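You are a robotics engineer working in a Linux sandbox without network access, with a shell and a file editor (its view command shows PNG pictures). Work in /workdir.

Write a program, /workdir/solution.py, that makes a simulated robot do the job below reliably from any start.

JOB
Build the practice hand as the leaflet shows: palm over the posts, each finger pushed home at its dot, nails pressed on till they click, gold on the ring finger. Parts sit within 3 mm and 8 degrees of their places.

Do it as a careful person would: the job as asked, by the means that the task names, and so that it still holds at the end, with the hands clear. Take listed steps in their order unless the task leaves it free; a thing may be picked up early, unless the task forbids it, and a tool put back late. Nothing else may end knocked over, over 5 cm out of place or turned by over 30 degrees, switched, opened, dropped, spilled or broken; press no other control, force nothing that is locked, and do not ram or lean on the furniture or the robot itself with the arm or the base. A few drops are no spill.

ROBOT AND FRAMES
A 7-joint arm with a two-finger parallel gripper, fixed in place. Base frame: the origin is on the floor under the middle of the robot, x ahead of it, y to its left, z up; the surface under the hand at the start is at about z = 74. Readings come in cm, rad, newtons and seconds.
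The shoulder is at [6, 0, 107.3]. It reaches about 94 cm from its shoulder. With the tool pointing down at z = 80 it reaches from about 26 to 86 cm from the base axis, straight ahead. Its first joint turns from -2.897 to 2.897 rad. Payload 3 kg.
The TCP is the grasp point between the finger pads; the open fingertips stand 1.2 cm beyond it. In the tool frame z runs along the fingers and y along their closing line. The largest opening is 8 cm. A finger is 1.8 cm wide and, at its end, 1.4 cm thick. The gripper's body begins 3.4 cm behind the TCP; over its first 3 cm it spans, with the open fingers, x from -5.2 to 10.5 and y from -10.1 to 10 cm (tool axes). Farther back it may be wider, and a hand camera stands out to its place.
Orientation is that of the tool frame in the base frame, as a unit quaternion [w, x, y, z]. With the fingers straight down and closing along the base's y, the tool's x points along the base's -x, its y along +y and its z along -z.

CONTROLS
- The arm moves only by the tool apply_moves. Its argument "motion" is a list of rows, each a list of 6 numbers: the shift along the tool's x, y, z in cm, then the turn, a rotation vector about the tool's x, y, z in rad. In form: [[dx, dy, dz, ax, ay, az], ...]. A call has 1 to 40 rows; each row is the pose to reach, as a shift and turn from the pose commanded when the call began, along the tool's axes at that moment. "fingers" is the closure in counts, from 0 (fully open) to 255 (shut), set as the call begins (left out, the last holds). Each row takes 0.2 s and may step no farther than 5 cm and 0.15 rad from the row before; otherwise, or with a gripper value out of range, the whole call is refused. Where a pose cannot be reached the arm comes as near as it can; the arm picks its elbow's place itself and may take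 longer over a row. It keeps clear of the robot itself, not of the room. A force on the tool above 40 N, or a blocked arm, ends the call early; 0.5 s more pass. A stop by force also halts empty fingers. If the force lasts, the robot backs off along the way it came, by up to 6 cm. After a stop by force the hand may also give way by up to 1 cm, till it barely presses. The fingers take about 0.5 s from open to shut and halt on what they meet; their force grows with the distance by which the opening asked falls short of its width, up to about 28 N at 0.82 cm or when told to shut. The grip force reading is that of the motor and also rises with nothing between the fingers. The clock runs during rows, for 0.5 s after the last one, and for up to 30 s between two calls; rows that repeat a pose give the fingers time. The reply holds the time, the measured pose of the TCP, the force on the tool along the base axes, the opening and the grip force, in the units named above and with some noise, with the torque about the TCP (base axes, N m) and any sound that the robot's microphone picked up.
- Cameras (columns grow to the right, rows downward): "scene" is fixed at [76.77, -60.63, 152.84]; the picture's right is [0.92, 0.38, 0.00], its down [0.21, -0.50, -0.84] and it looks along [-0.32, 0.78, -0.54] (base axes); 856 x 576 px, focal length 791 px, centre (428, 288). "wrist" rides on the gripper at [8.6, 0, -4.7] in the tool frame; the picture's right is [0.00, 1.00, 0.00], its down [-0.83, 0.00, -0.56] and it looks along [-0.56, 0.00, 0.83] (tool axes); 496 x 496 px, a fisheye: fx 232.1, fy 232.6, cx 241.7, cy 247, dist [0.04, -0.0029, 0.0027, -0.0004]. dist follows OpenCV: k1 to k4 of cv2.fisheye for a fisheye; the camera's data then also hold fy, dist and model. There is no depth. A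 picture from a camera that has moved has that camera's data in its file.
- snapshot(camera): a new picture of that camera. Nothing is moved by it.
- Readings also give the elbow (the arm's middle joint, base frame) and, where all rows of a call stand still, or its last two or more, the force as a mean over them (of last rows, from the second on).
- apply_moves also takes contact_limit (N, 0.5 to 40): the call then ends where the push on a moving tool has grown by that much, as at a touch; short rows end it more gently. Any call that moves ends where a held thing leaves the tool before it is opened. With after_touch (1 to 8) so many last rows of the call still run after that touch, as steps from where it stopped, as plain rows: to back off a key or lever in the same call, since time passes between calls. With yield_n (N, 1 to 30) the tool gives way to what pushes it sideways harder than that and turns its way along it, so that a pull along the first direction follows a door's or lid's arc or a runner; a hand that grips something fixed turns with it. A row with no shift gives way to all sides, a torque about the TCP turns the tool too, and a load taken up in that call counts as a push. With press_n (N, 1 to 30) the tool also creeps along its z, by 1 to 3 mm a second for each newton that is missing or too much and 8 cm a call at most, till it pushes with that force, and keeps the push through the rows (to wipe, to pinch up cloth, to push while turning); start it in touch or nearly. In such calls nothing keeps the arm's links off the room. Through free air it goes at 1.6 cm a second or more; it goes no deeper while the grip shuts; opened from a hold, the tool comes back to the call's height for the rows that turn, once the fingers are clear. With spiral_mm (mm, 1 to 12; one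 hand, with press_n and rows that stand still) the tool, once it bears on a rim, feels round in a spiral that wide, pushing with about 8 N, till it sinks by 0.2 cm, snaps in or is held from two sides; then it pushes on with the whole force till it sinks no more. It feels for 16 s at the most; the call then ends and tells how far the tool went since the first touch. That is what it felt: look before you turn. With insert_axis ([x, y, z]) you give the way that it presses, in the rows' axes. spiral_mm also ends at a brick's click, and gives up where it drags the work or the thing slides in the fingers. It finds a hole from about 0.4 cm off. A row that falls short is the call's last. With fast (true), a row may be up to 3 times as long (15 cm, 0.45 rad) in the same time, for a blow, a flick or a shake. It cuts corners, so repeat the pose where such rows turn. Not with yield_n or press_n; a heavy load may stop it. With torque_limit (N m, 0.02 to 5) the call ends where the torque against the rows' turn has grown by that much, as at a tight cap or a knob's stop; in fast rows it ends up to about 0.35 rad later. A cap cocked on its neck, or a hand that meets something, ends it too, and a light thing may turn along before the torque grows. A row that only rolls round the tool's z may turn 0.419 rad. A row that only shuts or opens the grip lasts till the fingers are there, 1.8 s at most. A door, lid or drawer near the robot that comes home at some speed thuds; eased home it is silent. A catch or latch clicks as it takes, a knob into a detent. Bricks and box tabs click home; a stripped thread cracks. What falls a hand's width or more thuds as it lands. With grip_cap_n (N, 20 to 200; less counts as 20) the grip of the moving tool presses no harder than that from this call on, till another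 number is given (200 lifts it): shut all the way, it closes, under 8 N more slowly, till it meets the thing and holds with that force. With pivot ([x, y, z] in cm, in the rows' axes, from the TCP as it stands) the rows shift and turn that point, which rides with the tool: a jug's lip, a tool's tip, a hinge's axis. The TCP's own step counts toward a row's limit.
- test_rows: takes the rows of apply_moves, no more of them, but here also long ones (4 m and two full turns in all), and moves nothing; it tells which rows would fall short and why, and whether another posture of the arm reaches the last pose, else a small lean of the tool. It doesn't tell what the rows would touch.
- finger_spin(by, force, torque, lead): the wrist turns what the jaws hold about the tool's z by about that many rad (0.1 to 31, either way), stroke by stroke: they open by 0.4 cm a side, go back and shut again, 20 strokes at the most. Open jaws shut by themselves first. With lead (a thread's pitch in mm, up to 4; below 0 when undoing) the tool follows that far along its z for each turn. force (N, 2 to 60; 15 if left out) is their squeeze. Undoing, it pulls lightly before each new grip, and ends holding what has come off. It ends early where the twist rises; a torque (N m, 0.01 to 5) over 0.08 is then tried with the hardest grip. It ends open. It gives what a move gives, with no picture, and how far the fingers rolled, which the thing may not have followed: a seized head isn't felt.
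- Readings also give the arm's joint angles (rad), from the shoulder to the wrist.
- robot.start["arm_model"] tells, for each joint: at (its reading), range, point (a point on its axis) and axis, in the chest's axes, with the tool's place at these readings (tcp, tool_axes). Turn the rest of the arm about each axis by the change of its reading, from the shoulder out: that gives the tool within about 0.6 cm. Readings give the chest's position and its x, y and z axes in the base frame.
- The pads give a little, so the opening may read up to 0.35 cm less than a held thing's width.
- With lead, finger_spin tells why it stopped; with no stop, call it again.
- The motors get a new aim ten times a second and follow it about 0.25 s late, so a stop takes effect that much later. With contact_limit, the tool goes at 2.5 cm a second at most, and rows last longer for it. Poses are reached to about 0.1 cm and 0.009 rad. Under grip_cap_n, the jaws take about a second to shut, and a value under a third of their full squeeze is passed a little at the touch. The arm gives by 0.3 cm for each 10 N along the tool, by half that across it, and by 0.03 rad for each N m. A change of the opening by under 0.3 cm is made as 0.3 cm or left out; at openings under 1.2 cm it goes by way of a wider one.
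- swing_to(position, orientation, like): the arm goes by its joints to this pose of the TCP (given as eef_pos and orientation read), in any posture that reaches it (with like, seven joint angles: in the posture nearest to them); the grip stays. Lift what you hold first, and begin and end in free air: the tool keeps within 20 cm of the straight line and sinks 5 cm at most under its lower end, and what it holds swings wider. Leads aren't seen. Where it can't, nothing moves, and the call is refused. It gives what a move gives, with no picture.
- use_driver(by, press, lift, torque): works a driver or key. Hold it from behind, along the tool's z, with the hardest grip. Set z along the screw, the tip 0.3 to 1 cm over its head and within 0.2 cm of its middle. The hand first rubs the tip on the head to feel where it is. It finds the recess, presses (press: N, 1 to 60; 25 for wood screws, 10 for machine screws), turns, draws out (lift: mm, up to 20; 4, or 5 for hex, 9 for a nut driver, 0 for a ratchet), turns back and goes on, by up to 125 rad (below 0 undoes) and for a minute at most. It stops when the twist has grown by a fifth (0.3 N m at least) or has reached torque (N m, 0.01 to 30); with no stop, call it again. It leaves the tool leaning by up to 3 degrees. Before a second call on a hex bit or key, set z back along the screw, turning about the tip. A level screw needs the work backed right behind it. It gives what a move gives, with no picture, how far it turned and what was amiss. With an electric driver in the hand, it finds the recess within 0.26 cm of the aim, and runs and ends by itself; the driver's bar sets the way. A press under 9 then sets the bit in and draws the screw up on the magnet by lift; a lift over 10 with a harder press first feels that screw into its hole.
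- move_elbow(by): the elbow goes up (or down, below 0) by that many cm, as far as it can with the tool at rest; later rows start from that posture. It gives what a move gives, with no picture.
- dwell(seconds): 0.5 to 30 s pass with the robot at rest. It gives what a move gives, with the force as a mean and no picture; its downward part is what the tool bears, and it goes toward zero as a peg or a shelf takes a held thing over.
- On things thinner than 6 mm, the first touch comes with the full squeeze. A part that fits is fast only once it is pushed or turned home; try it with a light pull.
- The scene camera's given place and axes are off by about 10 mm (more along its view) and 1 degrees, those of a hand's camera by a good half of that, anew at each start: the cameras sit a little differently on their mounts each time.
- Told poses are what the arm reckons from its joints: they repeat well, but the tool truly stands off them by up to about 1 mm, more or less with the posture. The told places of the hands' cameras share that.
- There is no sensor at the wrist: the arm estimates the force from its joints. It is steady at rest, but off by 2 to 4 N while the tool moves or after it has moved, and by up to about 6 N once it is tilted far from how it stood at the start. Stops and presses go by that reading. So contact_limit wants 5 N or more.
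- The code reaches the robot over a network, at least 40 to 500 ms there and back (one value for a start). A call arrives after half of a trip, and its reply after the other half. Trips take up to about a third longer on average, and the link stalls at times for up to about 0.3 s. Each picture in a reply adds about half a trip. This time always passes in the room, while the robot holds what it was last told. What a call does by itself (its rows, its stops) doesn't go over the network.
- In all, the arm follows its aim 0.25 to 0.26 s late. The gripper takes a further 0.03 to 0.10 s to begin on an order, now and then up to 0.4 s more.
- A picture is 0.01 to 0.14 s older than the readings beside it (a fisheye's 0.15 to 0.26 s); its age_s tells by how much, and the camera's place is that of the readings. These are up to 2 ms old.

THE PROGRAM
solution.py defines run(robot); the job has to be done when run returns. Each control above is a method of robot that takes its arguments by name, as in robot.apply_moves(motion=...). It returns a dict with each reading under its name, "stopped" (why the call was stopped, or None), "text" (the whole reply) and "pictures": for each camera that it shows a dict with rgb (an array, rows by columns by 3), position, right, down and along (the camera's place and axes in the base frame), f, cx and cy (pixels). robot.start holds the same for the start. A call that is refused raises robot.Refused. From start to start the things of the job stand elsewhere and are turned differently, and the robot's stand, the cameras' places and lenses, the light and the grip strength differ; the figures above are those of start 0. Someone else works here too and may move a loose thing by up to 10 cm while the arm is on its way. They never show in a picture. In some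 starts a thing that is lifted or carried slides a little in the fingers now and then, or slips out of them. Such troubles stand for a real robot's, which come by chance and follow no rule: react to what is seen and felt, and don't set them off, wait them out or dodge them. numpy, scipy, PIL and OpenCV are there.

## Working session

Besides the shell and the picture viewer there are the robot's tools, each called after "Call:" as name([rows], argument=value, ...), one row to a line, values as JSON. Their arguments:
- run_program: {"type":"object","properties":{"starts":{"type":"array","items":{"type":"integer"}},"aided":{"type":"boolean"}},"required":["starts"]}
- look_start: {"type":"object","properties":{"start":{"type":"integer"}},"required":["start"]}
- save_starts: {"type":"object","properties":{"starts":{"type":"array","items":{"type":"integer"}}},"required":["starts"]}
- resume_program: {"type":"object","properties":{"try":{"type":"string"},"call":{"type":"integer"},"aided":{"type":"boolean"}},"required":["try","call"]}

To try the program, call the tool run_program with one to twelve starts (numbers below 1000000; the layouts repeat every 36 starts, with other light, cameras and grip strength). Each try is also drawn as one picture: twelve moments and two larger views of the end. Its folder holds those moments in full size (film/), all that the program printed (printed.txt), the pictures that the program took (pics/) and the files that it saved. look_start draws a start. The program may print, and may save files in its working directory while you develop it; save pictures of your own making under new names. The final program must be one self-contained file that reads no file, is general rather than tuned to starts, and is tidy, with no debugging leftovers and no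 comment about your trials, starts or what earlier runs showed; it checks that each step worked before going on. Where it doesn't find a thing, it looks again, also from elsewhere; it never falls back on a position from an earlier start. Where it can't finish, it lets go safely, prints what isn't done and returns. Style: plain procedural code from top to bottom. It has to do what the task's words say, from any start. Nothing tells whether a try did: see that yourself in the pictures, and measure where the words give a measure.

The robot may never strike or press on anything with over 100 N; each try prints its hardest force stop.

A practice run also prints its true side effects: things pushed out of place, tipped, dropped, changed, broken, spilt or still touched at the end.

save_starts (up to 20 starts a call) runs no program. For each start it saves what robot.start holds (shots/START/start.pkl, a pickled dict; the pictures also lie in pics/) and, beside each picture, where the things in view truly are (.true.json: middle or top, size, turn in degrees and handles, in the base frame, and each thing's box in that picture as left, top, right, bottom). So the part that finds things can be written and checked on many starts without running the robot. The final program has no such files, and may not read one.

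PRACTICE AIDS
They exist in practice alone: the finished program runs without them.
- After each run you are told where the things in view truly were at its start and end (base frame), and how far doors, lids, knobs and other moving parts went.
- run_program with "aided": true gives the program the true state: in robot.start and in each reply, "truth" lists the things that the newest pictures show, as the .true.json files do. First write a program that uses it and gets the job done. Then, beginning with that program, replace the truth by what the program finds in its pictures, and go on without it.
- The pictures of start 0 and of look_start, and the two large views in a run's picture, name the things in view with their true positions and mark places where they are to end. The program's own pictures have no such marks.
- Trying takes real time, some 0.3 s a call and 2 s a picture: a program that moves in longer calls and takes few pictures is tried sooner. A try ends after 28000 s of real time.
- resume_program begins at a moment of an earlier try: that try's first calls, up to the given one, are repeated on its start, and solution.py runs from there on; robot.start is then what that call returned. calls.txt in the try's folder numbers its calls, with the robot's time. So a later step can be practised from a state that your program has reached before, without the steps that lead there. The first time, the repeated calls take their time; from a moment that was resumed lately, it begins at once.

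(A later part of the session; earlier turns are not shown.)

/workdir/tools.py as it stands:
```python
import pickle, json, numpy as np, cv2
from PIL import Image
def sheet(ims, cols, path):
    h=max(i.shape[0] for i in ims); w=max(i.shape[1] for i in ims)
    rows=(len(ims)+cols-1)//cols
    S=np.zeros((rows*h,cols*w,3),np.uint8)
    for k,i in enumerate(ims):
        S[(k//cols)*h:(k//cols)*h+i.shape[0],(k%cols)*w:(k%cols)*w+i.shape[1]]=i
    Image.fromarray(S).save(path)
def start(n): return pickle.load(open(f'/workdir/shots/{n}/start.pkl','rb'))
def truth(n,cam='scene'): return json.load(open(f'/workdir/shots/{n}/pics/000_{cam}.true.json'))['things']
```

View /workdir/tmp/a.png

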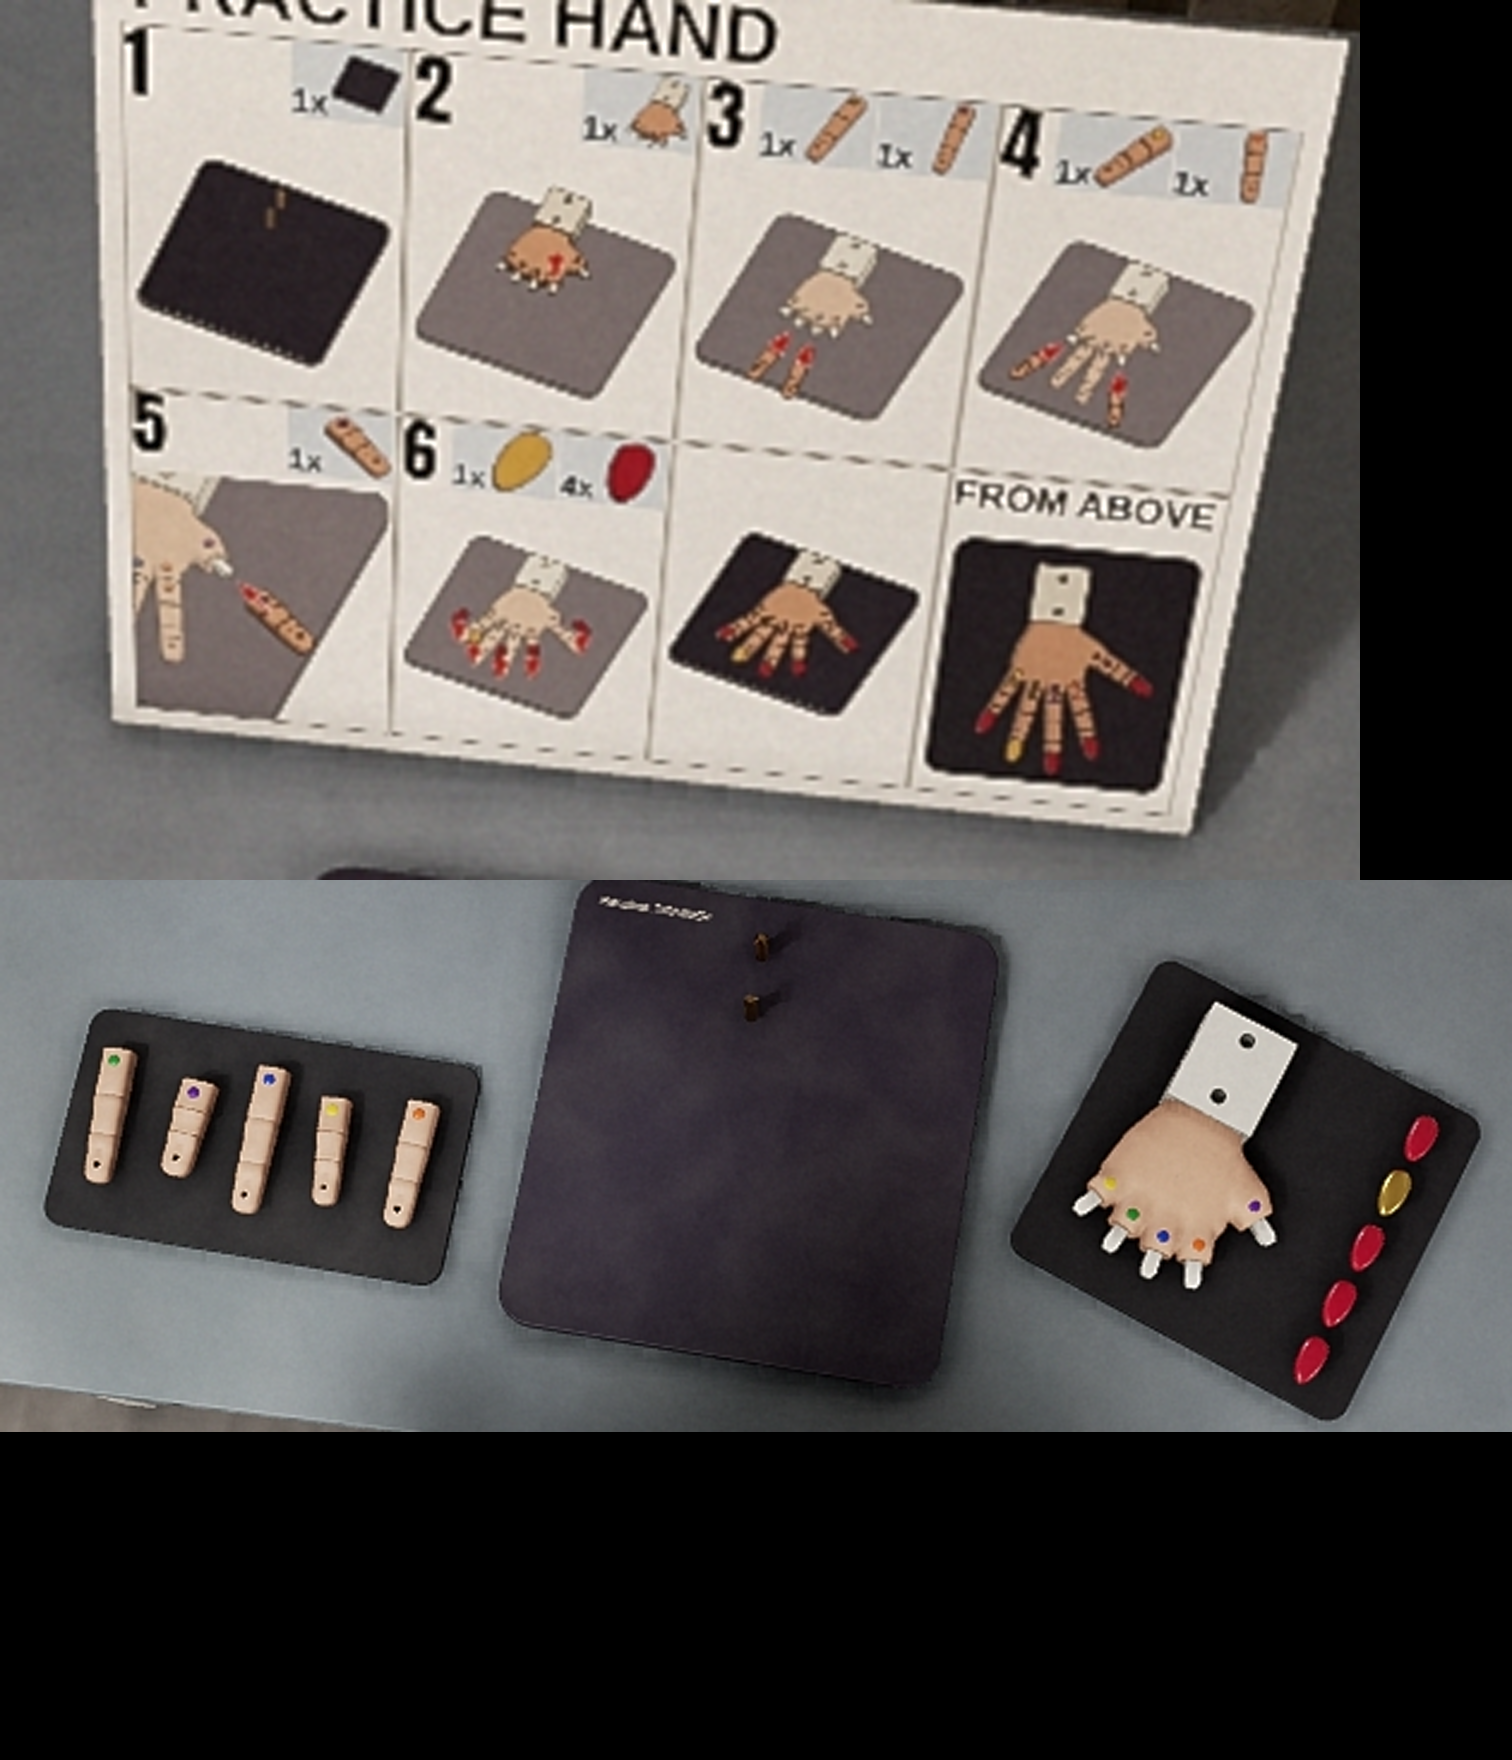

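```bash
cd /workdir; cat > t1.py <<'EOF'
from tools import *
def allt(n):
    out={}
    for cam in ('scene','wrist'):
        for t in truth(n,cam):
            k=t['name'] if 'nail' not in t['name'] else 'nail%s'%t['centre']
            out[k]=t
    return out
if __name__=='__main__':
  for n in range(36):
    T=allt(n); s=start(n)
    st=T['practice stand']; c=np.array(st['centre']); a=np.radians(st['yaw'])
    R=np.array([[np.cos(a),np.sin(a)],[-np.sin(a),np.cos(a)]])
    def rel(t): 
        p=R@(np.array(t['centre'])-c)[:2]; return '(%.0f,%.0f,%.1f|%d r%.0f)'%(p[0],p[1],t['centre'][2],(t['yaw']-st['yaw']+180)%360-180,np.hypot(*t['centre'][:2]))
    print(n,'stand',st['centre'],st['yaw'],'r%.0f'%np.hypot(*c[:2]),' '.join(k.replace('practice ','').replace(' finger','')[:6]+rel(t) for k,t in T.items() if 'nail' not in k and 'stand' not in k), 'nailR',['%.0f'%np.hypot(*t['centre'][:2]) for k,t in T.items() if 'nail' in k][::4])
EOF
python3 t1.py; python3 -c "
from tools import *
sheet([cv2.resize(start(n)['pictures']['scene']['rgb'],None,fx=.45,fy=.45,interpolation=cv2.INTER_AREA) for n in range(13,36)],4,'tmp/a.png')"
```

```text
0 stand [35.7, 43.9, 76.2] -52.0 r57 palm(27,-1,75.9|-146 r56) ring(-36,-2,75.4|12 r72) thumb(-32,-2,75.4|5 r70) middle(-28,-1,75.4|9 r68) little(-24,-0,75.4|14 r66) index(-19,1,75.4|7 r64) palm b(30,1,75.0|20 r58) finger(-28,-1,74.3|9 r68) nailR ['58', '68']
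1 stand [53.2, 45.1, 76.2] -53.0 r70 palm(27,7,75.9|5 r81) ring(-37,-8,75.4|22 r74) thumb(-32,-6,75.4|15 r73) middle(-28,-5,75.4|19 r72) little(-24,-4,75.4|24 r72) index(-20,1,75.4|37 r74) nailR ['78', '91']
2 stand [76.2, -0.7, 76.2] -92.0 r76 palm(25,5,75.9|-14 r85) ring(-37,-1,75.4|3 r85) thumb(-33,-1,75.4|-4 r83) middle(-29,-1,75.4|0 r81) little(-24,-1,75.4|5 r80) index(-21,-3,75.4|-6 r77) nailR ['78', '92']
3 stand [51.3, 44.2, 76.2] -45.0 r68 palm(24,-3,75.9|-131 r71) ring(-38,4,75.4|1 r79) thumb(-33,4,75.4|-6 r77) middle(-29,4,75.4|-2 r75) little(-25,4,75.4|3 r74) index(-19,2,75.4|72 r71) palm b(29,-2,75.0|-7 r73) nailR ['69', '82']
4 stand [38.7, 37.1, 76.2] -45.0 r54 palm(26,-2,75.9|13 r58) ring(-38,-2,75.4|13 r63) thumb(-34,-1,75.4|6 r62) middle(-29,-0,75.4|10 r60) little(-25,0,75.4|15 r59) index(-19,3,75.4|103 r59) palm b(29,-1,75.0|13 r60) nailR ['60', '70']
5 stand [43.7, 58.3, 76.2] -47.0 r73 palm(26,2,75.9|-20 r75) ring(-36,-5,75.4|3 r83) thumb(-32,-5,75.4|-4 r80) middle(-28,-5,75.4|0 r78) little(-23,-5,75.4|5 r76) index(-19,-5,75.4|-2 r73) nailR ['66', '80']
6 stand [38.9, 39.8, 76.2] -40.0 r56 palm(26,1,75.9|0 r64) ring(-36,6,75.4|-2 r70) thumb(-32,6,75.4|-9 r67) middle(-27,6,75.4|-5 r65) little(-23,5,75.4|0 r64) index(-19,5,75.4|-7 r62) finger(-27,6,74.3|-5 r65) hand l(-1,30,87.3|-17 r86) nailR ['63', '75']
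7 stand [45.5, 43.7, 76.2] -43.0 r63 palm(25,1,75.9|-4 r70) ring(-38,9,75.4|-6 r79) thumb(-33,8,75.4|-13 r77) middle(-29,7,75.4|-9 r75) little(-25,7,75.4|-4 r73) index(-20,6,75.4|-11 r71) finger(-29,7,74.3|-9 r75) nailR ['67', '80']
8 stand [40.8, 45.5, 76.2] -45.0 r61 palm(25,3,75.9|1 r67) ring(-40,-1,75.4|33 r75) thumb(-36,2,75.4|26 r74) middle(-33,4,75.4|30 r74) little(-29,6,75.4|35 r74) index(-16,8,74.8|172 r72) palm b(28,3,75.0|1 r68) nailR ['65', '77']
9 stand [56.5, 46.8, 76.2] -43.0 r73 palm(25,-2,75.9|-2 r78) ring(-38,-2,75.4|4 r76) thumb(-34,-2,75.4|-3 r75) middle(-30,-2,75.4|1 r73) little(-25,-2,75.4|6 r73) index(-21,-2,75.4|-1 r72) nailR ['76', '89']
10 stand [40.3, 43.1, 76.2] -46.0 r59 palm(23,2,75.9|3 r64) ring(-40,3,75.4|3 r75) thumb(-35,3,75.4|-4 r72) middle(-31,3,75.4|0 r70) little(-27,3,75.4|5 r68) index(-22,3,75.4|-2 r67) palm b(26,2,75.0|3 r65) nailR ['61', '74']
11 stand [44.2, 51.3, 76.2] -45.0 r68 palm(24,1,75.9|-167 r71) ring(-38,6,75.4|1 r85) thumb(-33,6,75.4|-6 r83) middle(-29,6,75.4|-2 r81) little(-25,5,75.4|3 r79) index(-17,4,75.3|24 r75) finger(-29,6,74.3|-2 r81) hand l(-5,25,87.3|-1 r93) nailR ['66', '80']
12 stand [46.3, 44.5, 76.2] -46.0 r64 palm(25,4,75.9|7 r73) ring(-40,8,75.4|0 r82) thumb(-35,7,75.4|-7 r80) middle(-31,7,75.4|-3 r78) little(-27,7,75.4|2 r76) index(-21,5,75.4|144 r72) finger(-31,7,74.3|-3 r78) nailR ['72', '84']
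13 stand [30.0, 51.3, 76.2] -45.0 r59 palm(23,2,75.9|152 r60) ring(-38,2,75.4|-4 r80) thumb(-34,1,75.4|-11 r77) middle(-30,1,75.4|-7 r74) little(-26,0,75.4|-2 r71) index(-17,4,75.1|-6 r70) palm b(28,-0,75.0|-3 r59) nailR ['53', '67']
14 stand [40.6, 47.9, 76.2] -41.0 r63 palm(26,6,75.9|177 r73) ring(-37,2,75.4|-6 r75) thumb(-33,2,75.4|-13 r73) middle(-29,1,75.4|-9 r70) little(-25,0,75.4|-4 r68) index(-19,4,75.4|170 r69) finger(-29,1,74.3|-9 r70) nailR ['66', '79']
15 stand [39.7, 43.3, 76.2] -40.0 r59 palm(26,-0,75.9|-7 r65) ring(-42,8,75.4|-27 r78) thumb(-38,6,75.4|-34 r74) middle(-34,4,75.4|-30 r70) little(-31,2,75.4|-25 r67) index(-17,4,74.8|171 r65) finger(-34,4,74.3|-30 r70) nailR ['62', '75']
16 stand [52.3, 52.8, 76.2] -46.0 r74 palm(26,-2,75.9|22 r77) ring(-37,0,75.4|-4 r84) thumb(-33,-0,75.4|-11 r82) middle(-29,-0,75.4|-7 r80) little(-25,-1,75.4|-2 r78) index(-19,3,75.4|166 r80) nailR ['78', '88']
17 stand [38.6, 43.6, 76.2] -39.0 r58 palm(26,-5,75.9|4 r60) ring(-41,2,75.4|-22 r72) thumb(-37,0,75.4|-29 r68) middle(-33,-1,75.4|-25 r64) little(-29,-3,75.4|-20 r61) index(-21,-3,75.4|-7 r58) palm b(28,-5,75.0|4 r61) nailR ['60', '71']
18 stand [45.4, 52.7, 76.2] -50.0 r70 palm(27,7,75.9|1 r78) ring(-37,-1,75.4|8 r83) thumb(-32,-0,75.4|1 r81) middle(-28,0,75.4|5 r79) little(-24,1,75.4|10 r78) index(-20,1,75.4|3 r76) nailR ['73', '87']
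19 stand [45.5, 48.1, 76.2] -44.0 r66 palm(23,-2,75.9|-5 r68) ring(-40,4,75.4|6 r81) thumb(-35,4,75.4|-1 r79) middle(-31,5,75.4|3 r78) little(-27,5,75.4|8 r76) index(-21,7,75.4|-171 r76) palm b(26,-2,75.0|-5 r69) nailR ['64', '78']
20 stand [34.4, 51.9, 76.2] -48.0 r62 palm(24,1,75.9|-3 r62) ring(-41,4,75.4|2 r85) thumb(-36,4,75.4|-5 r82) middle(-32,4,75.4|-1 r79) little(-28,4,75.4|4 r77) index(-21,4,75.4|-146 r74) palm b(26,1,75.0|-3 r62) nailR ['56', '70']
21 stand [42.8, 55.6, 76.2] -46.0 r70 palm(22,3,75.9|172 r73) ring(-38,-2,75.4|15 r83) thumb(-34,-1,75.4|8 r82) middle(-30,0,75.4|12 r80) little(-26,1,75.4|17 r79) index(-20,3,75.4|97 r79) palm b(27,2,75.0|1 r73) nailR ['68', '82']
22 stand [37.8, 44.6, 76.2] -46.0 r58 palm(25,4,75.9|-5 r65) ring(-38,-2,75.4|21 r72) thumb(-34,-0,75.4|14 r70) middle(-30,1,75.4|18 r69) little(-26,2,75.4|23 r68) index(-20,3,75.4|-150 r66) palm b(28,4,75.0|-5 r66) nailR ['61', '74']
23 stand [33.1, 53.8, 76.2] -43.0 r63 palm(24,-2,75.9|-177 r61) ring(-39,2,75.4|11 r83) thumb(-35,3,75.4|4 r80) middle(-31,4,75.4|8 r79) little(-27,4,75.4|13 r77) index(-19,9,74.8|9 r77) finger(-31,4,74.3|8 r79) nailR ['57', '70']
24 stand [42.1, 41.6, 76.2] -44.0 r59 palm(25,-2,75.9|-5 r63) ring(-37,-1,75.4|-10 r68) thumb(-33,-2,75.4|-17 r65) middle(-29,-3,75.4|-13 r63) little(-25,-4,75.4|-8 r60) index(-20,-5,75.4|-15 r58) finger(-29,-3,74.3|-13 r63) hand l(-4,26,87.3|-2 r85) nailR ['61', '73']
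25 stand [54.7, 45.2, 76.2] -52.0 r71 palm(26,7,75.9|14 r81) ring(-38,-1,75.4|27 r80) thumb(-34,1,75.4|20 r80) middle(-30,2,75.4|24 r80) little(-26,4,75.4|29 r80) index(-21,5,75.4|48 r80) nailR ['81', '92']
26 stand [47.9, 39.4, 76.2] -40.0 r62 palm(23,3,75.9|-171 r73) ring(-41,4,75.4|-20 r71) thumb(-36,2,75.4|-27 r68) middle(-33,1,75.4|-23 r65) little(-29,-1,75.4|-18 r62) index(-21,-3,75.3|-40 r59) nailR ['70', '83']
27 stand [54.5, 5.0, 76.2] -90.0 r55 palm(30,8,75.9|177 r68) ring(-36,3,75.4|16 r71) thumb(-32,4,75.4|9 r69) middle(-28,5,75.4|13 r68) little(-24,6,75.4|18 r67) index(-19,7,75.4|11 r66) finger(-28,5,74.3|13 r68) hand l(-8,28,87.3|-3 r84) nailR ['61', '73']
28 stand [44.3, 43.3, 76.2] -43.0 r62 palm(24,-4,75.9|168 r64) ring(-38,3,75.4|1 r74) thumb(-33,3,75.4|-6 r72) middle(-29,3,75.4|-2 r70) little(-25,3,75.4|3 r68) index(-20,3,75.4|-4 r67) hand l(-2,28,87.3|0 r89) finger(-29,3,74.3|-2 r70) palm b(28,-3,75.0|-7 r66) nailR ['63', '75']
29 stand [58.0, 48.9, 76.2] -38.0 r76 palm(25,-2,75.9|-11 r83) ring(-38,4,75.4|-16 r81) thumb(-34,2,75.4|-23 r79) middle(-30,1,75.4|-19 r76) little(-26,-1,75.4|-14 r74) index(-22,-2,75.4|-21 r72) nailR ['79', '92']
30 stand [59.0, 14.4, 76.2] -87.0 r61 palm(29,4,75.9|-1 r66) ring(-37,1,75.4|-9 r78) thumb(-33,0,75.4|-16 r74) middle(-28,-1,75.4|-12 r71) little(-24,-1,75.4|-7 r68) index(-20,-2,75.4|-14 r65) finger(-28,-1,74.3|-12 r71) nailR ['62', '75']
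31 stand [35.6, 48.0, 76.2] -49.0 r60 palm(25,7,75.9|7 r67) ring(-38,3,75.4|-3 r80) thumb(-34,3,75.4|-10 r77) middle(-30,3,75.4|-6 r74) little(-25,2,75.4|-1 r72) index(-21,2,75.4|-8 r69) palm b(28,8,75.0|7 r68) nailR ['64', '77']
32 stand [43.6, 35.7, 76.2] -36.0 r56 palm(27,-3,75.9|-3 r65) ring(-37,7,75.4|-16 r65) thumb(-33,5,75.4|-23 r62) middle(-29,4,75.4|-19 r60) little(-25,3,75.4|-14 r58) index(-18,4,75.4|22 r59) nailR ['66', '77']
33 stand [70.6, 13.5, 76.2] -89.0 r72 palm(25,5,75.9|0 r77) ring(-38,4,75.4|-11 r90) thumb(-34,2,75.4|-18 r86) middle(-29,2,75.4|-14 r84) little(-25,1,75.4|-9 r81) index(-19,1,75.4|89 r78) finger(-29,2,74.3|-14 r84) nailR ['72', '86']
34 stand [35.6, 49.2, 76.2] -49.0 r61 palm(23,5,75.9|167 r65) ring(-38,0,75.4|17 r79) thumb(-34,1,75.4|10 r77) middle(-30,2,75.4|14 r75) little(-26,3,75.4|19 r74) index(-21,8,75.4|-155 r76) palm b(27,3,75.0|-2 r63) nailR ['57', '71']
35 stand [42.5, 56.0, 76.2] -45.0 r70 palm(27,-3,75.9|26 r69) ring(-37,-2,75.4|-14 r83) thumb(-33,-3,75.4|-21 r79) middle(-29,-4,75.4|-17 r76) little(-25,-5,75.4|-12 r73) index(-20,-7,75.4|-19 r70) finger(-29,-4,74.3|-17 r76) nailR ['71', '81']
```

View /workdir/tmp/a.png

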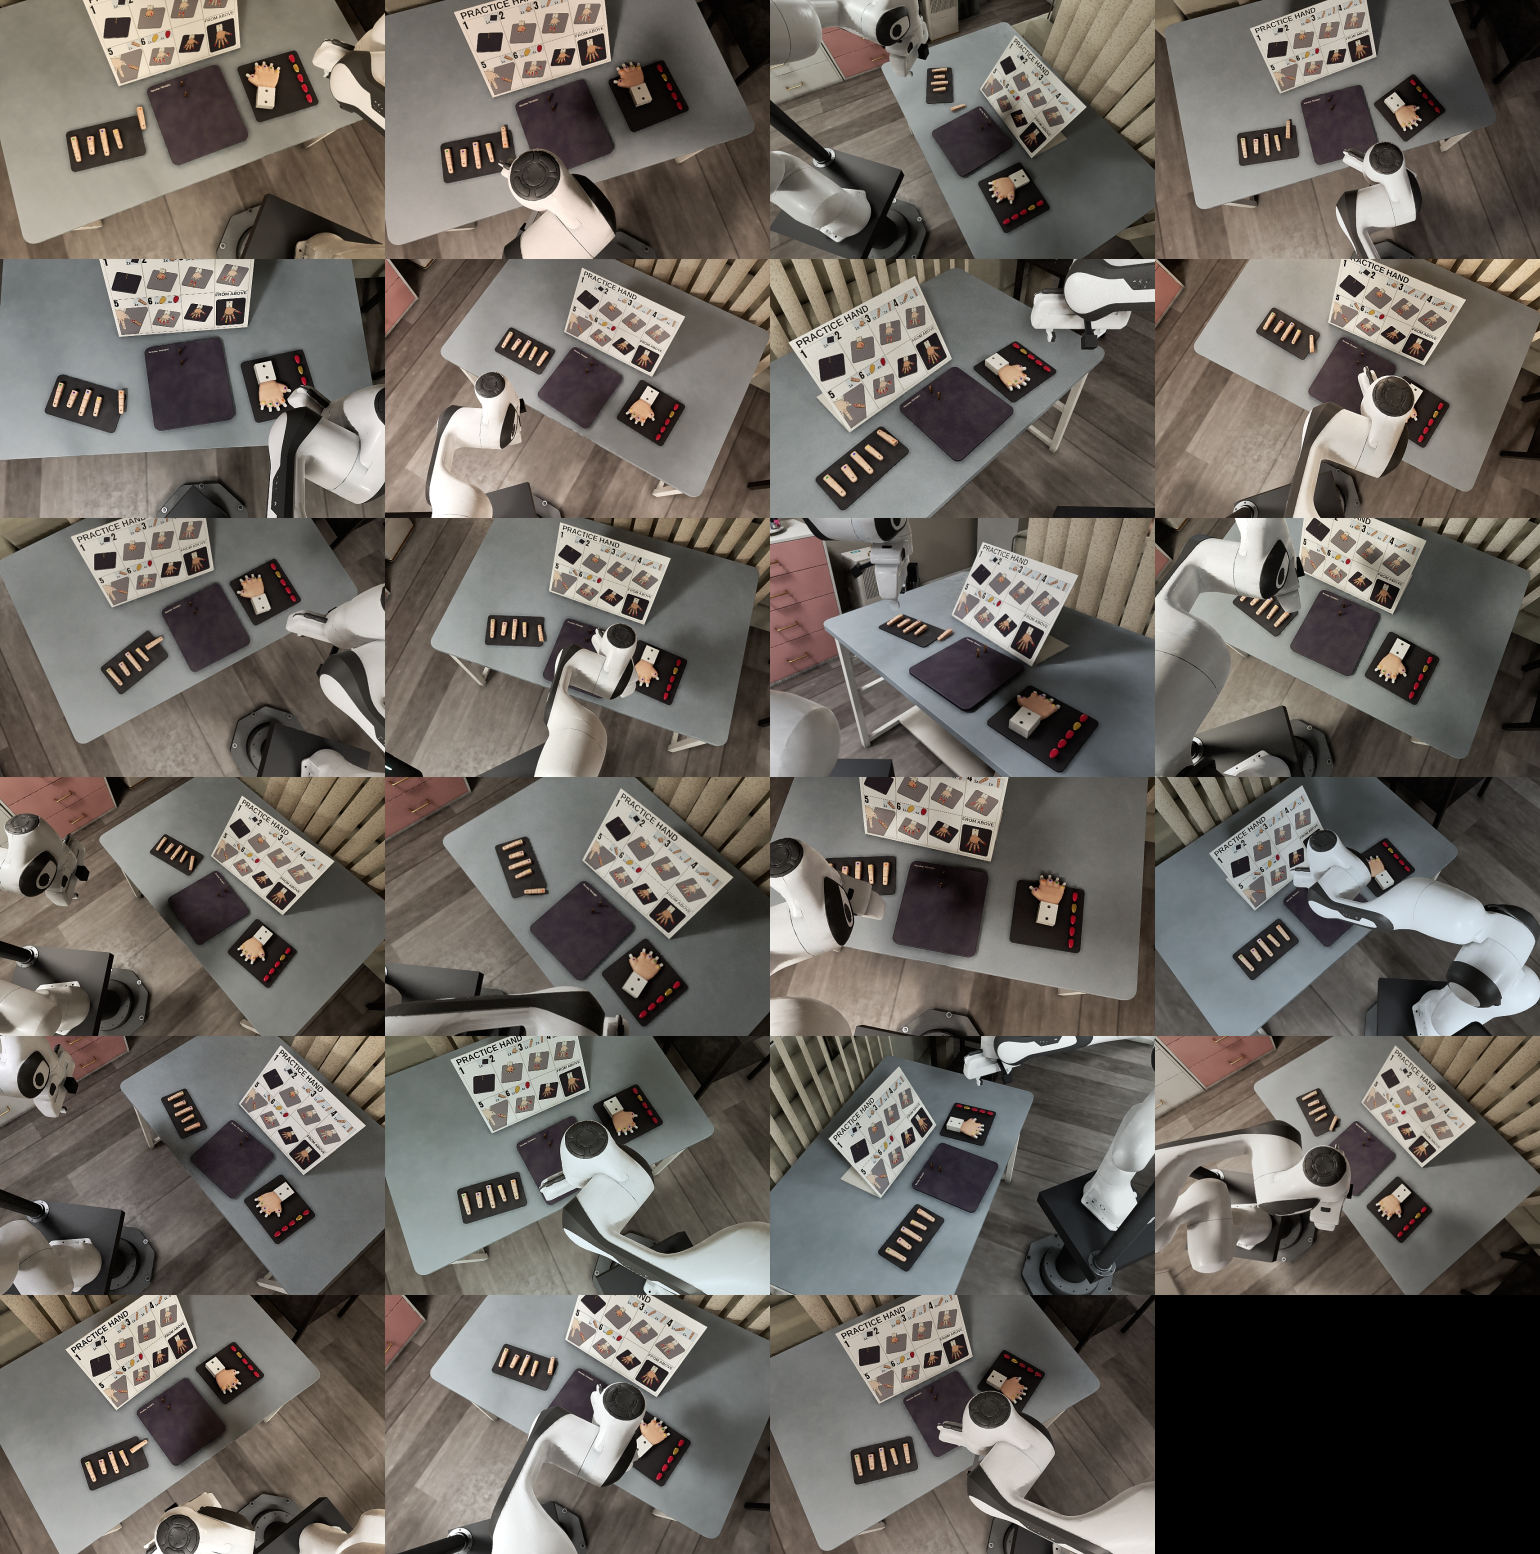

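```bash
cd /workdir; cat > t2.py <<'EOF'
from tools import *
from scipy.spatial.transform import Rotation as Ro
np.set_printoptions(precision=3,suppress=True,linewidth=200)
for n in range(0,36,3):
    s=start(n); p=s['pictures']['wrist']; q=s['orientation']; R=Ro.from_quat(q[1:]+q[:1]).as_matrix()
    print(n,R.T@(p['position']-np.array(s['eef_pos'])),R.T@p['right'],R.T@p['along'],p['f'],p['fy'],p['cx'],p['cy'],p['dist'],p['rgb'].shape,s['pictures']['scene']['f'],s['pictures']['scene']['rgb'].shape, s['arm_model']['point'][0])
sheet([start(n)['pictures']['wrist']['rgb'] for n in (1,6,7,11,24,27)],3,'tmp/a.png')
EOF
python3 t2.py
```

```text
0 [ 8.65  -0.083 -4.84 ] [-0.001  1.     0.   ] [-0.563 -0.001  0.827] 232.1 232.6 241.7 247.0 [ 0.04  -0.003  0.003 -0.   ] (496, 496, 3) 791.3 (576, 856, 3) [6.0, 0.0, 0.0]
3 [ 8.64 -0.09 -4.84] [-0.002  1.     0.001] [-0.563 -0.002  0.827] 232.1 232.6 241.7 247.0 [ 0.04  -0.003  0.003 -0.   ] (496, 496, 3) 791.3 (576, 856, 3) [6.0, 0.0, 0.0]
6 [ 8.62  -0.088 -4.83 ] [-0.  1. -0.] [-0.561  0.     0.828] 232.1 232.6 241.7 247.0 [ 0.04  -0.003  0.003 -0.   ] (496, 496, 3) 737.7 (576, 856, 3) [6.0, 0.0, 0.0]
9 [ 8.649 -0.117 -4.843] [ 0.001  1.    -0.002] [-0.563  0.002  0.826] 232.1 232.6 241.7 247.0 [ 0.04  -0.003  0.003 -0.   ] (496, 496, 3) 791.3 (576, 856, 3) [6.0, 0.0, 0.0]
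12 [ 8.62  -0.073 -4.82 ] [0. 1. 0.] [-0.562  0.     0.827] 232.1 232.6 241.7 247.0 [ 0.04  -0.003  0.003 -0.   ] (496, 496, 3) 765.0 (576, 856, 3) [6.0, 0.0, 0.0]
15 [ 8.42 -0.09 -4.52] [-0.001  1.     0.001] [-0.563 -0.001  0.827] 232.1 232.6 241.7 247.0 [ 0.04  -0.003  0.003 -0.   ] (496, 496, 3) 535.0 (576, 856, 3) [6.0, 0.0, 0.0]
18 [ 8.63  -0.085 -4.83 ] [ 0.002  1.    -0.001] [-0.562  0.002  0.827] 232.1 232.6 241.7 247.0 [ 0.04  -0.003  0.003 -0.   ] (496, 496, 3) 791.3 (576, 856, 3) [6.0, 0.0, 0.0]
21 [ 8.64  -0.113 -4.85 ] [-0.002  1.     0.001] [-0.56  -0.002  0.828] 232.1 232.6 241.7 247.0 [ 0.04  -0.003  0.003 -0.   ] (496, 496, 3) 626.4 (576, 856, 3) [6.0, 0.0, 0.0]
24 [ 8.64 -0.1  -4.81] [-0.001  1.    -0.001] [-0.563  0.     0.827] 232.1 232.6 241.7 247.0 [ 0.04  -0.003  0.003 -0.   ] (496, 496, 3) 636.7 (576, 856, 3) [6.0, 0.0, 0.0]
27 [ 8.66  -0.077 -4.85 ] [ 0.001  1.    -0.   ] [-0.562  0.001  0.827] 232.1 232.6 241.7 247.0 [ 0.04  -0.003  0.003 -0.   ] (496, 496, 3) 764.7 (576, 856, 3) [6.0, 0.0, 0.0]
30 [ 8.65 -0.11 -4.84] [-0.001  1.    -0.   ] [-0.563 -0.     0.826] 232.1 232.6 241.7 247.0 [ 0.04  -0.003  0.003 -0.   ] (496, 496, 3) 636.8 (576, 856, 3) [6.0, 0.0, 0.0]
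33 [ 8.63 -0.11 -4.83] [0.003 1.    0.001] [-0.561  0.001  0.828] 232.1 232.6 241.7 247.0 [ 0.04  -0.003  0.003 -0.   ] (496, 496, 3) 615.4 (576, 856, 3) [6.0, 0.0, 0.0]
```

View /workdir/tmp/a.png

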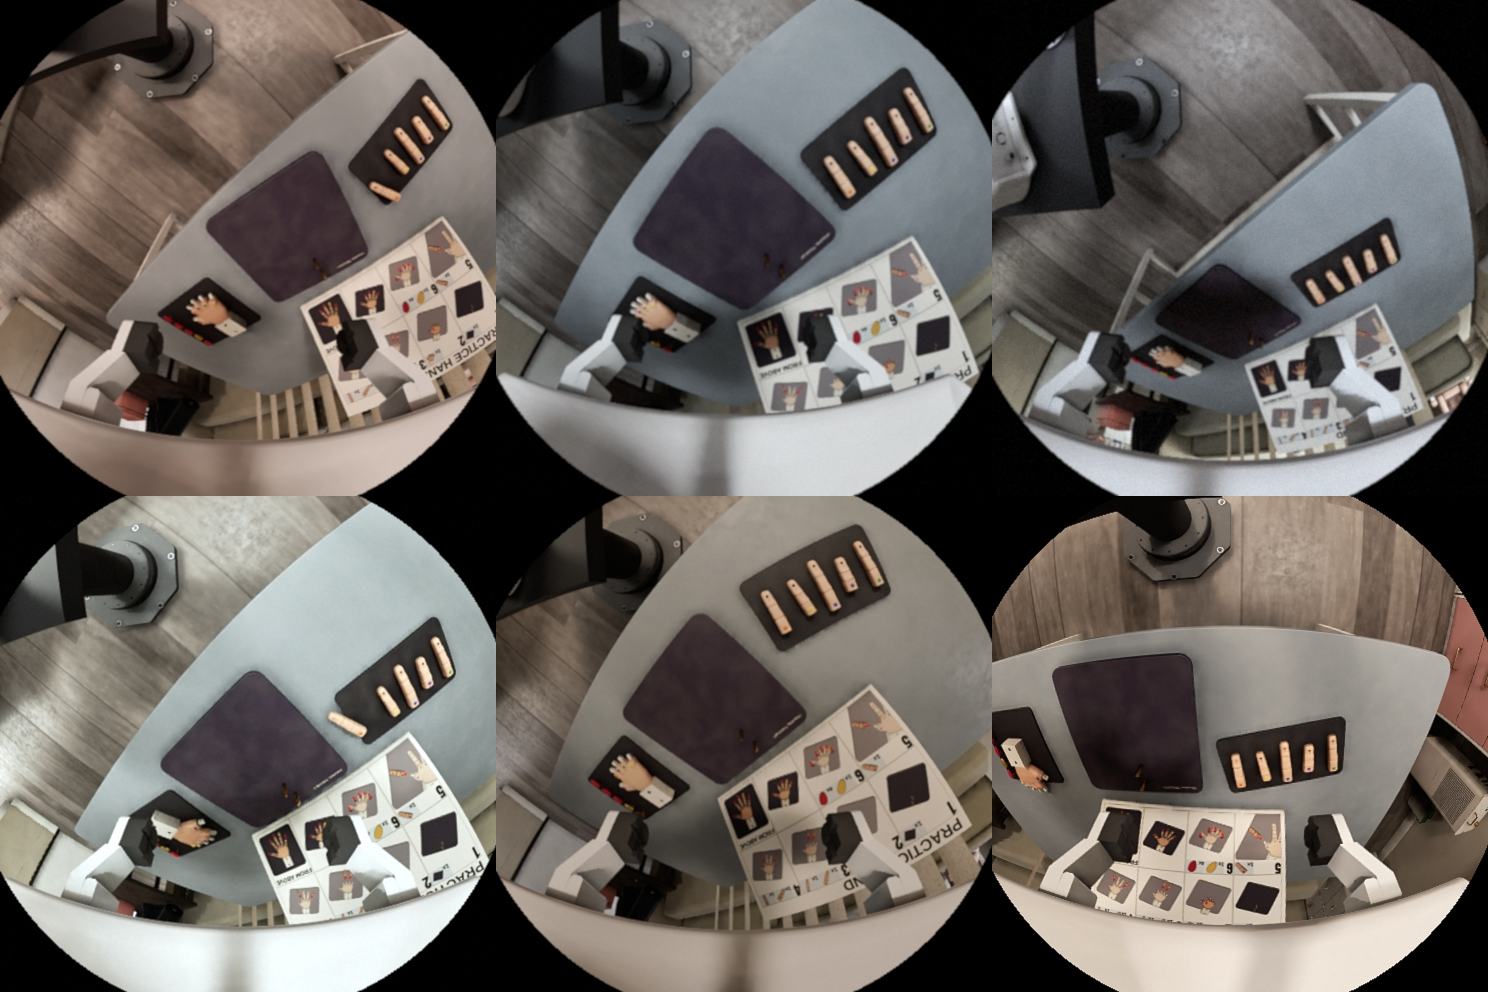

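```bash
cd /workdir; cat > solution.py <<'EOF'
import numpy as np, time, pickle
from scipy.spatial.transform import Rotation as Ro
R0=np.diag([-1.,1,-1])
def rz(a): return Ro.from_rotvec([0,0,a]).as_matrix()
def ry(a): return Ro.from_rotvec([0,a,0]).as_matrix()
def quat(q): return Ro.from_quat(list(q[1:])+[q[0]]).as_matrix()
def run(robot):
    s=robot.start
    st={'p':np.array(s['eef_pos']),'R':quat(s['orientation'])}
    T={}
    def upd(r):
        tr=r.get('truth')
        if isinstance(tr,dict): tr=tr.get('things',tr)
        for t in tr or []:
            T[t['name'] if 'nail' not in t['name'] else 'nail%.0f'%t['centre'][0]]=t
    print(type(s['truth']), str(s['truth'])[:300])
    upd(s)
    def go(p,h,pitch=0,**kw):
        R=rz(np.radians(h))@ry(-np.radians(pitch))@R0
        d=st['R'].T@(np.array(p)-st['p']); w=Ro.from_matrix(st['R'].T@R).as_rotvec()
        n=int(max(np.linalg.norm(d)/4,np.linalg.norm(w)/.13))+1
        rows=[list(np.r_[d,w]*(i+1)/n) for i in range(n)]
        t=time.time()
        r=robot.apply_moves(motion=rows+[rows[-1]],**kw)
        st['p']=np.array(p,float); st['R']=R
        print('go',np.round(p,2),h,pitch,'->',r['eef_pos'],np.round(Ro.from_matrix(R.T@quat(r['orientation'])).as_rotvec(),4),r['stopped'],r['force'],r['time'],list(r['pictures']),round(time.time()-t,2),r['joint angles'])
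        upd(r)
        return r
    def snap():
        t=time.time(); r=robot.snapshot(camera='wrist'); print('snap',round(time.time()-t,2),list(r.keys())); upd(r)
    def at(name,dx,dy,z,dh=0,pitch=0,**kw):
        t=T[name]; c=np.array(t['centre']); p=c+rz(np.radians(t['yaw']))@[dx,dy,0]; p[2]=z
        return go(p,t['yaw']+90+dh,pitch,**kw)
    r=at('practice stand',0,0,100); print(r['text']); snap()
    at('practice stand',0,9,84); snap()
    at('practice stand',0,0,92)
    at('practice palm',0,4,92); snap()
    at('practice palm',0,4,81); snap()
    at('practice palm',0,-1,80); snap()
    at('palm board',8,0,86)
    at('palm board',8,0,79); snap()
    at('palm board',8,0,79,-60); snap()
    at('palm board',8,0,92,0)
    at('practice middle finger',0,0,92); snap()
    at('practice middle finger',0,2,79); snap()
    at('practice middle finger',0,5,79,90); snap()
    at('practice middle finger',0,0,79,170); snap()
    at('practice middle finger',0,0,90,170)
EOF
```

```text
(no output)
```

Call:
run_program(starts=[24], aided=true)

```text
start 24: the program ran to its end; ended at 33 s after 26 calls; force stops 0; side effects: none; picture: runs/004_start24/film.png
truly, at the start (base frame, cm): practice stand middle [42.1, 41.6, 76.2], turned -44.0 degrees; practice palm middle [59.1, 23.0, 75.9], turned -49.0 degrees; practice ring finger middle [14.8, 66.8, 75.4], turned -54.0 degrees; practice thumb middle [17.3, 63.0, 75.4], turned -61.0 degrees; practice middle finger middle [19.6, 59.5, 75.4], turned -57.0 degrees; practice little finger middle [21.9, 56.0, 75.4], turned -52.0 degrees; practice index finger middle [24.4, 52.2, 75.4], turned -59.0 degrees; practice nail middle [59.8, 10.4, 76.0], turned -49.0 degrees; practice nail middle [62.5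, 12.8, 76.0], turned -49.0 degrees; practice nail middle [65.2, 15.1, 76.0], turned -49.0 degrees; practice nail middle [68.0, 17.5, 76.0], turned -49.0 degrees; practice nail middle [70.7, 19.9, 76.0], turned -49.0 degrees; finger board middle [19.6, 59.5, 74.3], turned -57.0 degrees; practice hand leaflet middle [57.3, 63.0, 87.3], turned -46.0 degrees
truly, at the end (base frame, cm): practice stand middle [42.1, 41.6, 76.2], turned -44.0 degrees; practice palm middle [59.1, 23.0, 75.9], turned -49.0 degrees; practice ring finger middle [14.8, 66.8, 75.4], turned -54.0 degrees; practice thumb middle [17.3, 63.0, 75.4], turned -61.0 degrees; practice middle finger middle [19.6, 59.5, 75.4], turned -57.0 degrees; practice little finger middle [21.9, 56.0, 75.4], turned -52.0 degrees; practice index finger middle [24.4, 52.2, 75.4], turned -59.0 degrees; practice nail middle [59.8, 10.4, 76.0], turned -49.0 degrees; practice nail middle [62.5, 12.8, 76.0], turned -49.0 degrees; practice nail middle [65.2, 15.1, 76.0], turned -49.0 degrees; practice nail middle [68.0, 17.5, 76.0], turned -49.0 degrees; practice nail middle [70.7, 19.9, 76.0], turned -49.0 degrees; finger board middle [19.6, 59.5, 74.3], turned -57.0 degrees; practice hand leaflet middle [57.3, 63.0, 87.3], turned -46.0 degrees
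, 25.53, 92.01] [-0.0007  0.0019 -0.002 ] None [0.2, -0.3, 0.1] 8.0 [] 2.37 [0.63, 0.394, -0.215, 1.953, 0.113, 0.806, -0.365]
snap 0.75 ['stopped', 'text', 'taken', 'truth', 'pictures']
go [62.12 25.62 81.  ] 41.0 0 -> [62.12, 25.53, 81.0] [-0.0007  0.0019 -0.002 ] None [-0.3, -1.9, 1.0] 9.4 [] 1.27 [0.588, 0.602, -0.162, 1.951, 0.162, 0.602, -0.396]
snap 0.75 ['stopped', 'text', 'taken', 'truth', 'pictures']
go [58.35 22.34 80.  ] 41.0 0 -> [58.32, 22.39, 80.01] [ 0.     0.    -0.002] None [-0.8, 0.1, 1.2] 10.7 [] 1.0 [0.574, 0.524, -0.159, 2.133, 0.168, 0.497, -0.429]
snap 0.85 ['stopped', 'text', 'taken', 'truth', 'pictures']
go [66.15 14.86 86.  ] 41.0 0 -> [66.17, 14.78, 85.98] [-0.0026  0.0012 -0.002 ] None [-0.5, -1.5, -0.1] 12.4 [] 1.58 [0.428, 0.51, -0.194, 1.95, 0.148, 0.696, -0.572]
go [66.15 14.86 79.  ] 41.0 0 -> [66.11, 14.84, 79.0] [-0.0007  0.0019 -0.002 ] None [0.4, -1.2, -0.5] 13.5 [] 1.05 [0.428, 0.654, -0.185, 1.927, 0.204, 0.579, -0.609]
snap 0.71 ['stopped', 'text', 'taken', 'truth', 'pictures']
go [66.15 14.86 79.  ] -19.0 0 -> [66.1, 14.84, 79.0] [ 0.002  -0.0003  0.002 ] None [0.8, -0.6, 0.4] 16.2 [] 2.34 [0.607, 0.688, -0.367, 1.916, 0.407, 0.611, 0.312]
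snap 0.92 ['stopped', 'text', 'taken', 'truth', 'pictures']
go [66.15 14.86 92.  ] 41.0 0 -> [66.11, 14.84, 92.0] [-0.0005 -0.0044  0.0025] None [-0.9, -1.4, -0.3] 18.8 [] 3.21 [0.499, 0.405, -0.272, 1.944, 0.148, 0.808, -0.569]
go [19.6 59.5 92. ] 33.0 0 -> [19.59, 59.51, 91.98] [-0.0011  0.0038  0.002 ] None [-0.2, -2.0, 0.0] 23.0 [] 4.37 [1.279, 0.372, 0.07, 1.977, -0.031, 0.796, 0.791]
snap 0.95 ['stopped', 'text', 'taken', 'truth', 'pictures']
go [21.28 60.59 79.  ] 33.0 0 -> [21.26, 60.52, 78.92] [-0.0017  0.0058  0.0001] None [-0.7, -1.3, 2.2] 24.7 [] 1.58 [1.264, 0.656, 0.059, 1.909, -0.059, 0.579, 0.785]
snap 0.75 ['stopped', 'text', 'taken', 'truth', 'pictures']
go [23.79 62.22 79.  ] 123.0 0 -> [23.74, 62.22, 78.96] [ 0.0035 -0.0019  0.0023] None [-1.2, -2.3, 1.3] 28.1 [] 4.61 [0.977, 0.744, 0.333, 1.803, -0.374, 0.654, -0.618]
snap 0.95 ['stopped', 'text', 'taken', 'truth', 'pictures']
go [19.6 59.5 79. ] 203.0 0 -> [19.56, 59.46, 78.92] [-0.0059 -0.0012  0.0027] None [0.3, -1.5, 0.0] 31.2 [] 3.44 [0.757, 0.75, 0.597, 1.929, -0.667, 0.675, -1.768]
snap 0.86 ['stopped', 'text', 'taken', 'truth', 'pictures']
go [19.6 59.5 90. ] 203.0 0 -> [19.55, 59.46, 90.0] [-0.0059 -0.0012  0.0027] None [0.2, -0.8, 0.9] 32.6 [] 1.2 [0.637, 0.543, 0.757, 1.962, -0.504, 0.836, -1.866]
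```

```bash
cd /workdir; ls runs/004_start24 runs/004_start24/pics; head -c 2200 runs/004_start24/printed.txt; head -5 runs/004_start24/calls.txt; python3 -c "
from tools import *
import glob
f=sorted(glob.glob('runs/004_start24/pics/*wrist.png'))
ims=[cv2.resize(np.array(Image.open(x).convert('RGB')),None,fx=1.5,fy=1.5,interpolation=cv2.INTER_CUBIC) for x in f]
print(f)
sheet(ims[2:6],2,'tmp/a.png');sheet(ims[6:8]+ims[9:],3,'tmp/b.png')"
```

```text
runs/004_start24:
calls.txt
film
film.png
pics
printed.txt
solution.py

runs/004_start24/pics:
000_scene.json
000_scene.png
000_wrist.json
000_wrist.png
002_wrist.json
002_wrist.png
004_wrist.json
004_wrist.png
008_wrist.json
008_wrist.png
010_wrist.json
010_wrist.png
013_wrist.json
013_wrist.png
016_wrist.json
016_wrist.png
019_wrist.json
019_wrist.png
023_wrist.json
023_wrist.png
025_wrist.json
025_wrist.png
028_wrist.json
028_wrist.png
030_wrist.json
030_wrist.png
<class 'list'> [{'name': 'practice stand', 'centre': [42.1, 41.6, 76.2], 'size': [25.0, 27.0, 4.5], 'yaw': -44.0, 'tilt': 0, 'foot_top_z': [74.0, 78.5]}, {'name': 'practice palm', 'centre': [59.1, 23.0, 75.9], 'size': [10.7, 15.6, 2.7], 'yaw': -49.0, 'tilt': 0, 'foot_top_z': [74.6, 77.3]}, {'name': 'practice ring 
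go [ 42.1  41.6 100. ] 46.0 0 -> [42.1, 41.59, 99.97] [ 0.      0.     -0.0001] None [-0.9, -1.1, 0.1] 2.2 [] 2.91 [0.918, 0.089, -0.063, 2.15, 0.007, 0.901, 0.047]
time: 2.2
eef_pos: [42.1, 41.59, 99.97]
orientation: [0.0, -0.391, 0.921, 0.0]
force: [-0.9, -1.1, 0.1]
ft_torque: [0.07, -0.1, -0.03]
width: 7.99
grasp_force: 0.2
joint angles: [0.918, 0.089, -0.063, 2.15, 0.007, 0.901, 0.047]
elbow: [13.1, 8.39, 138.0]
joints allow a turn about the tool's z of: [1.92, -3.665]
chest position: [0.0, -0.01, 107.3]
chest axes: [[1.0, 0.0, 0.0], [0.0, 1.0, 0.0], [0.0, 0.0, 1.0]]
snap 1.03 ['stopped', 'text', 'taken', 'truth', 'pictures']
go [48.35 48.07 84.  ] 46.0 0 -> [48.35, 48.03, 83.98] [0.     0.     0.0017] None [0.8, -1.1, 0.1] 4.0 [] 2.36 [0.904, 0.59, -0.059, 1.862, 0.052, 0.691, 0.012]
snap 0.74 ['stopped', 'text', 'taken', 'truth', 'pictures']
go [42.1 41.6 92. ] 46.0 0 -> [42.09, 41.6, 91.96] [ 0.0008 -0.0018  0.0017] None [-0.1, -0.9, 1.5] 5.7 [] 1.9 [0.92, 0.22, -0.063, 2.211, 0.021, 0.71, 0.04]
go [62.12 25.62 92.  ] 41.0 0 -> [62.12, 25.53, 92.01] [-0.0007  0.0019 -0.002 ] None [0.2, -0.3, 0.1] 8.0 [] 2.37 [0.63, 0.394, -0.215, 1.953, 0.113, 0.806, -0.365]
snap 0.75 ['stopped', 'text', 'taken', 'truth', 'pictures']
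go [62.12 25.62 81.  ] 41.0 0 -> [62.12, 25.53, 81.0] [-0.0007  0.0019 -0.002 ] None [-0.3, -1.9, 1.0] 9.4 [] 1.27 [0.588, 0.602, -0.162, 1.951, 0.162, 0.602, -0.396]
snap 0.75 ['stopped', 'text', 'taken', 'truth', 'pictures']
go [58.35 22.34 80.  ] 41.0 0 -> [58.32, 22.39, 80.01] [ 0.     0.    -0.002] None [-0.8, 0.1, 1.2] 10.7 [] 1.0 [0.574, 0.524, -0.159, 2.133, 0.168, 0.497, -0.429]
snap 0.85 ['stopped', 'text', 'taken', 'truth', 'pictures']
go [66.15 14.86 86.  ] 41.0 0 -> [66.17, 14.78, 85.98] [-0.0026  0.0012 -0.002 ] None [-0.5, -1.5, -0.1] 12.4 [] 1.58 [0.428, 0.51, -0.194, 1.95, 0.148, 0.696, -0.572]
go [66.15 14.86 79.  1 2.2 s apply_moves
2 2.2 s snapshot
3 4.0 s apply_moves
4 4.1 s snapshot
5 5.7 s apply_moves
['runs/004_start24/pics/000_wrist.png', 'runs/004_start24/pics/002_wrist.png', 'runs/004_start24/pics/004_wrist.png', 'runs/004_start24/pics/008_wrist.png', 'runs/004_start24/pics/010_wrist.png', 'runs/004_start24/pics/013_wrist.png', 'runs/004_start24/pics/016_wrist.png', 'runs/004_start24/pics/019_wrist.png', 'runs/004_start24/pics/023_wrist.png', 'runs/004_start24/pics/025_wrist.png', 'runs/004_start24/pics/028_wrist.png', 'runs/004_start24/pics/030_wrist.png']
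```

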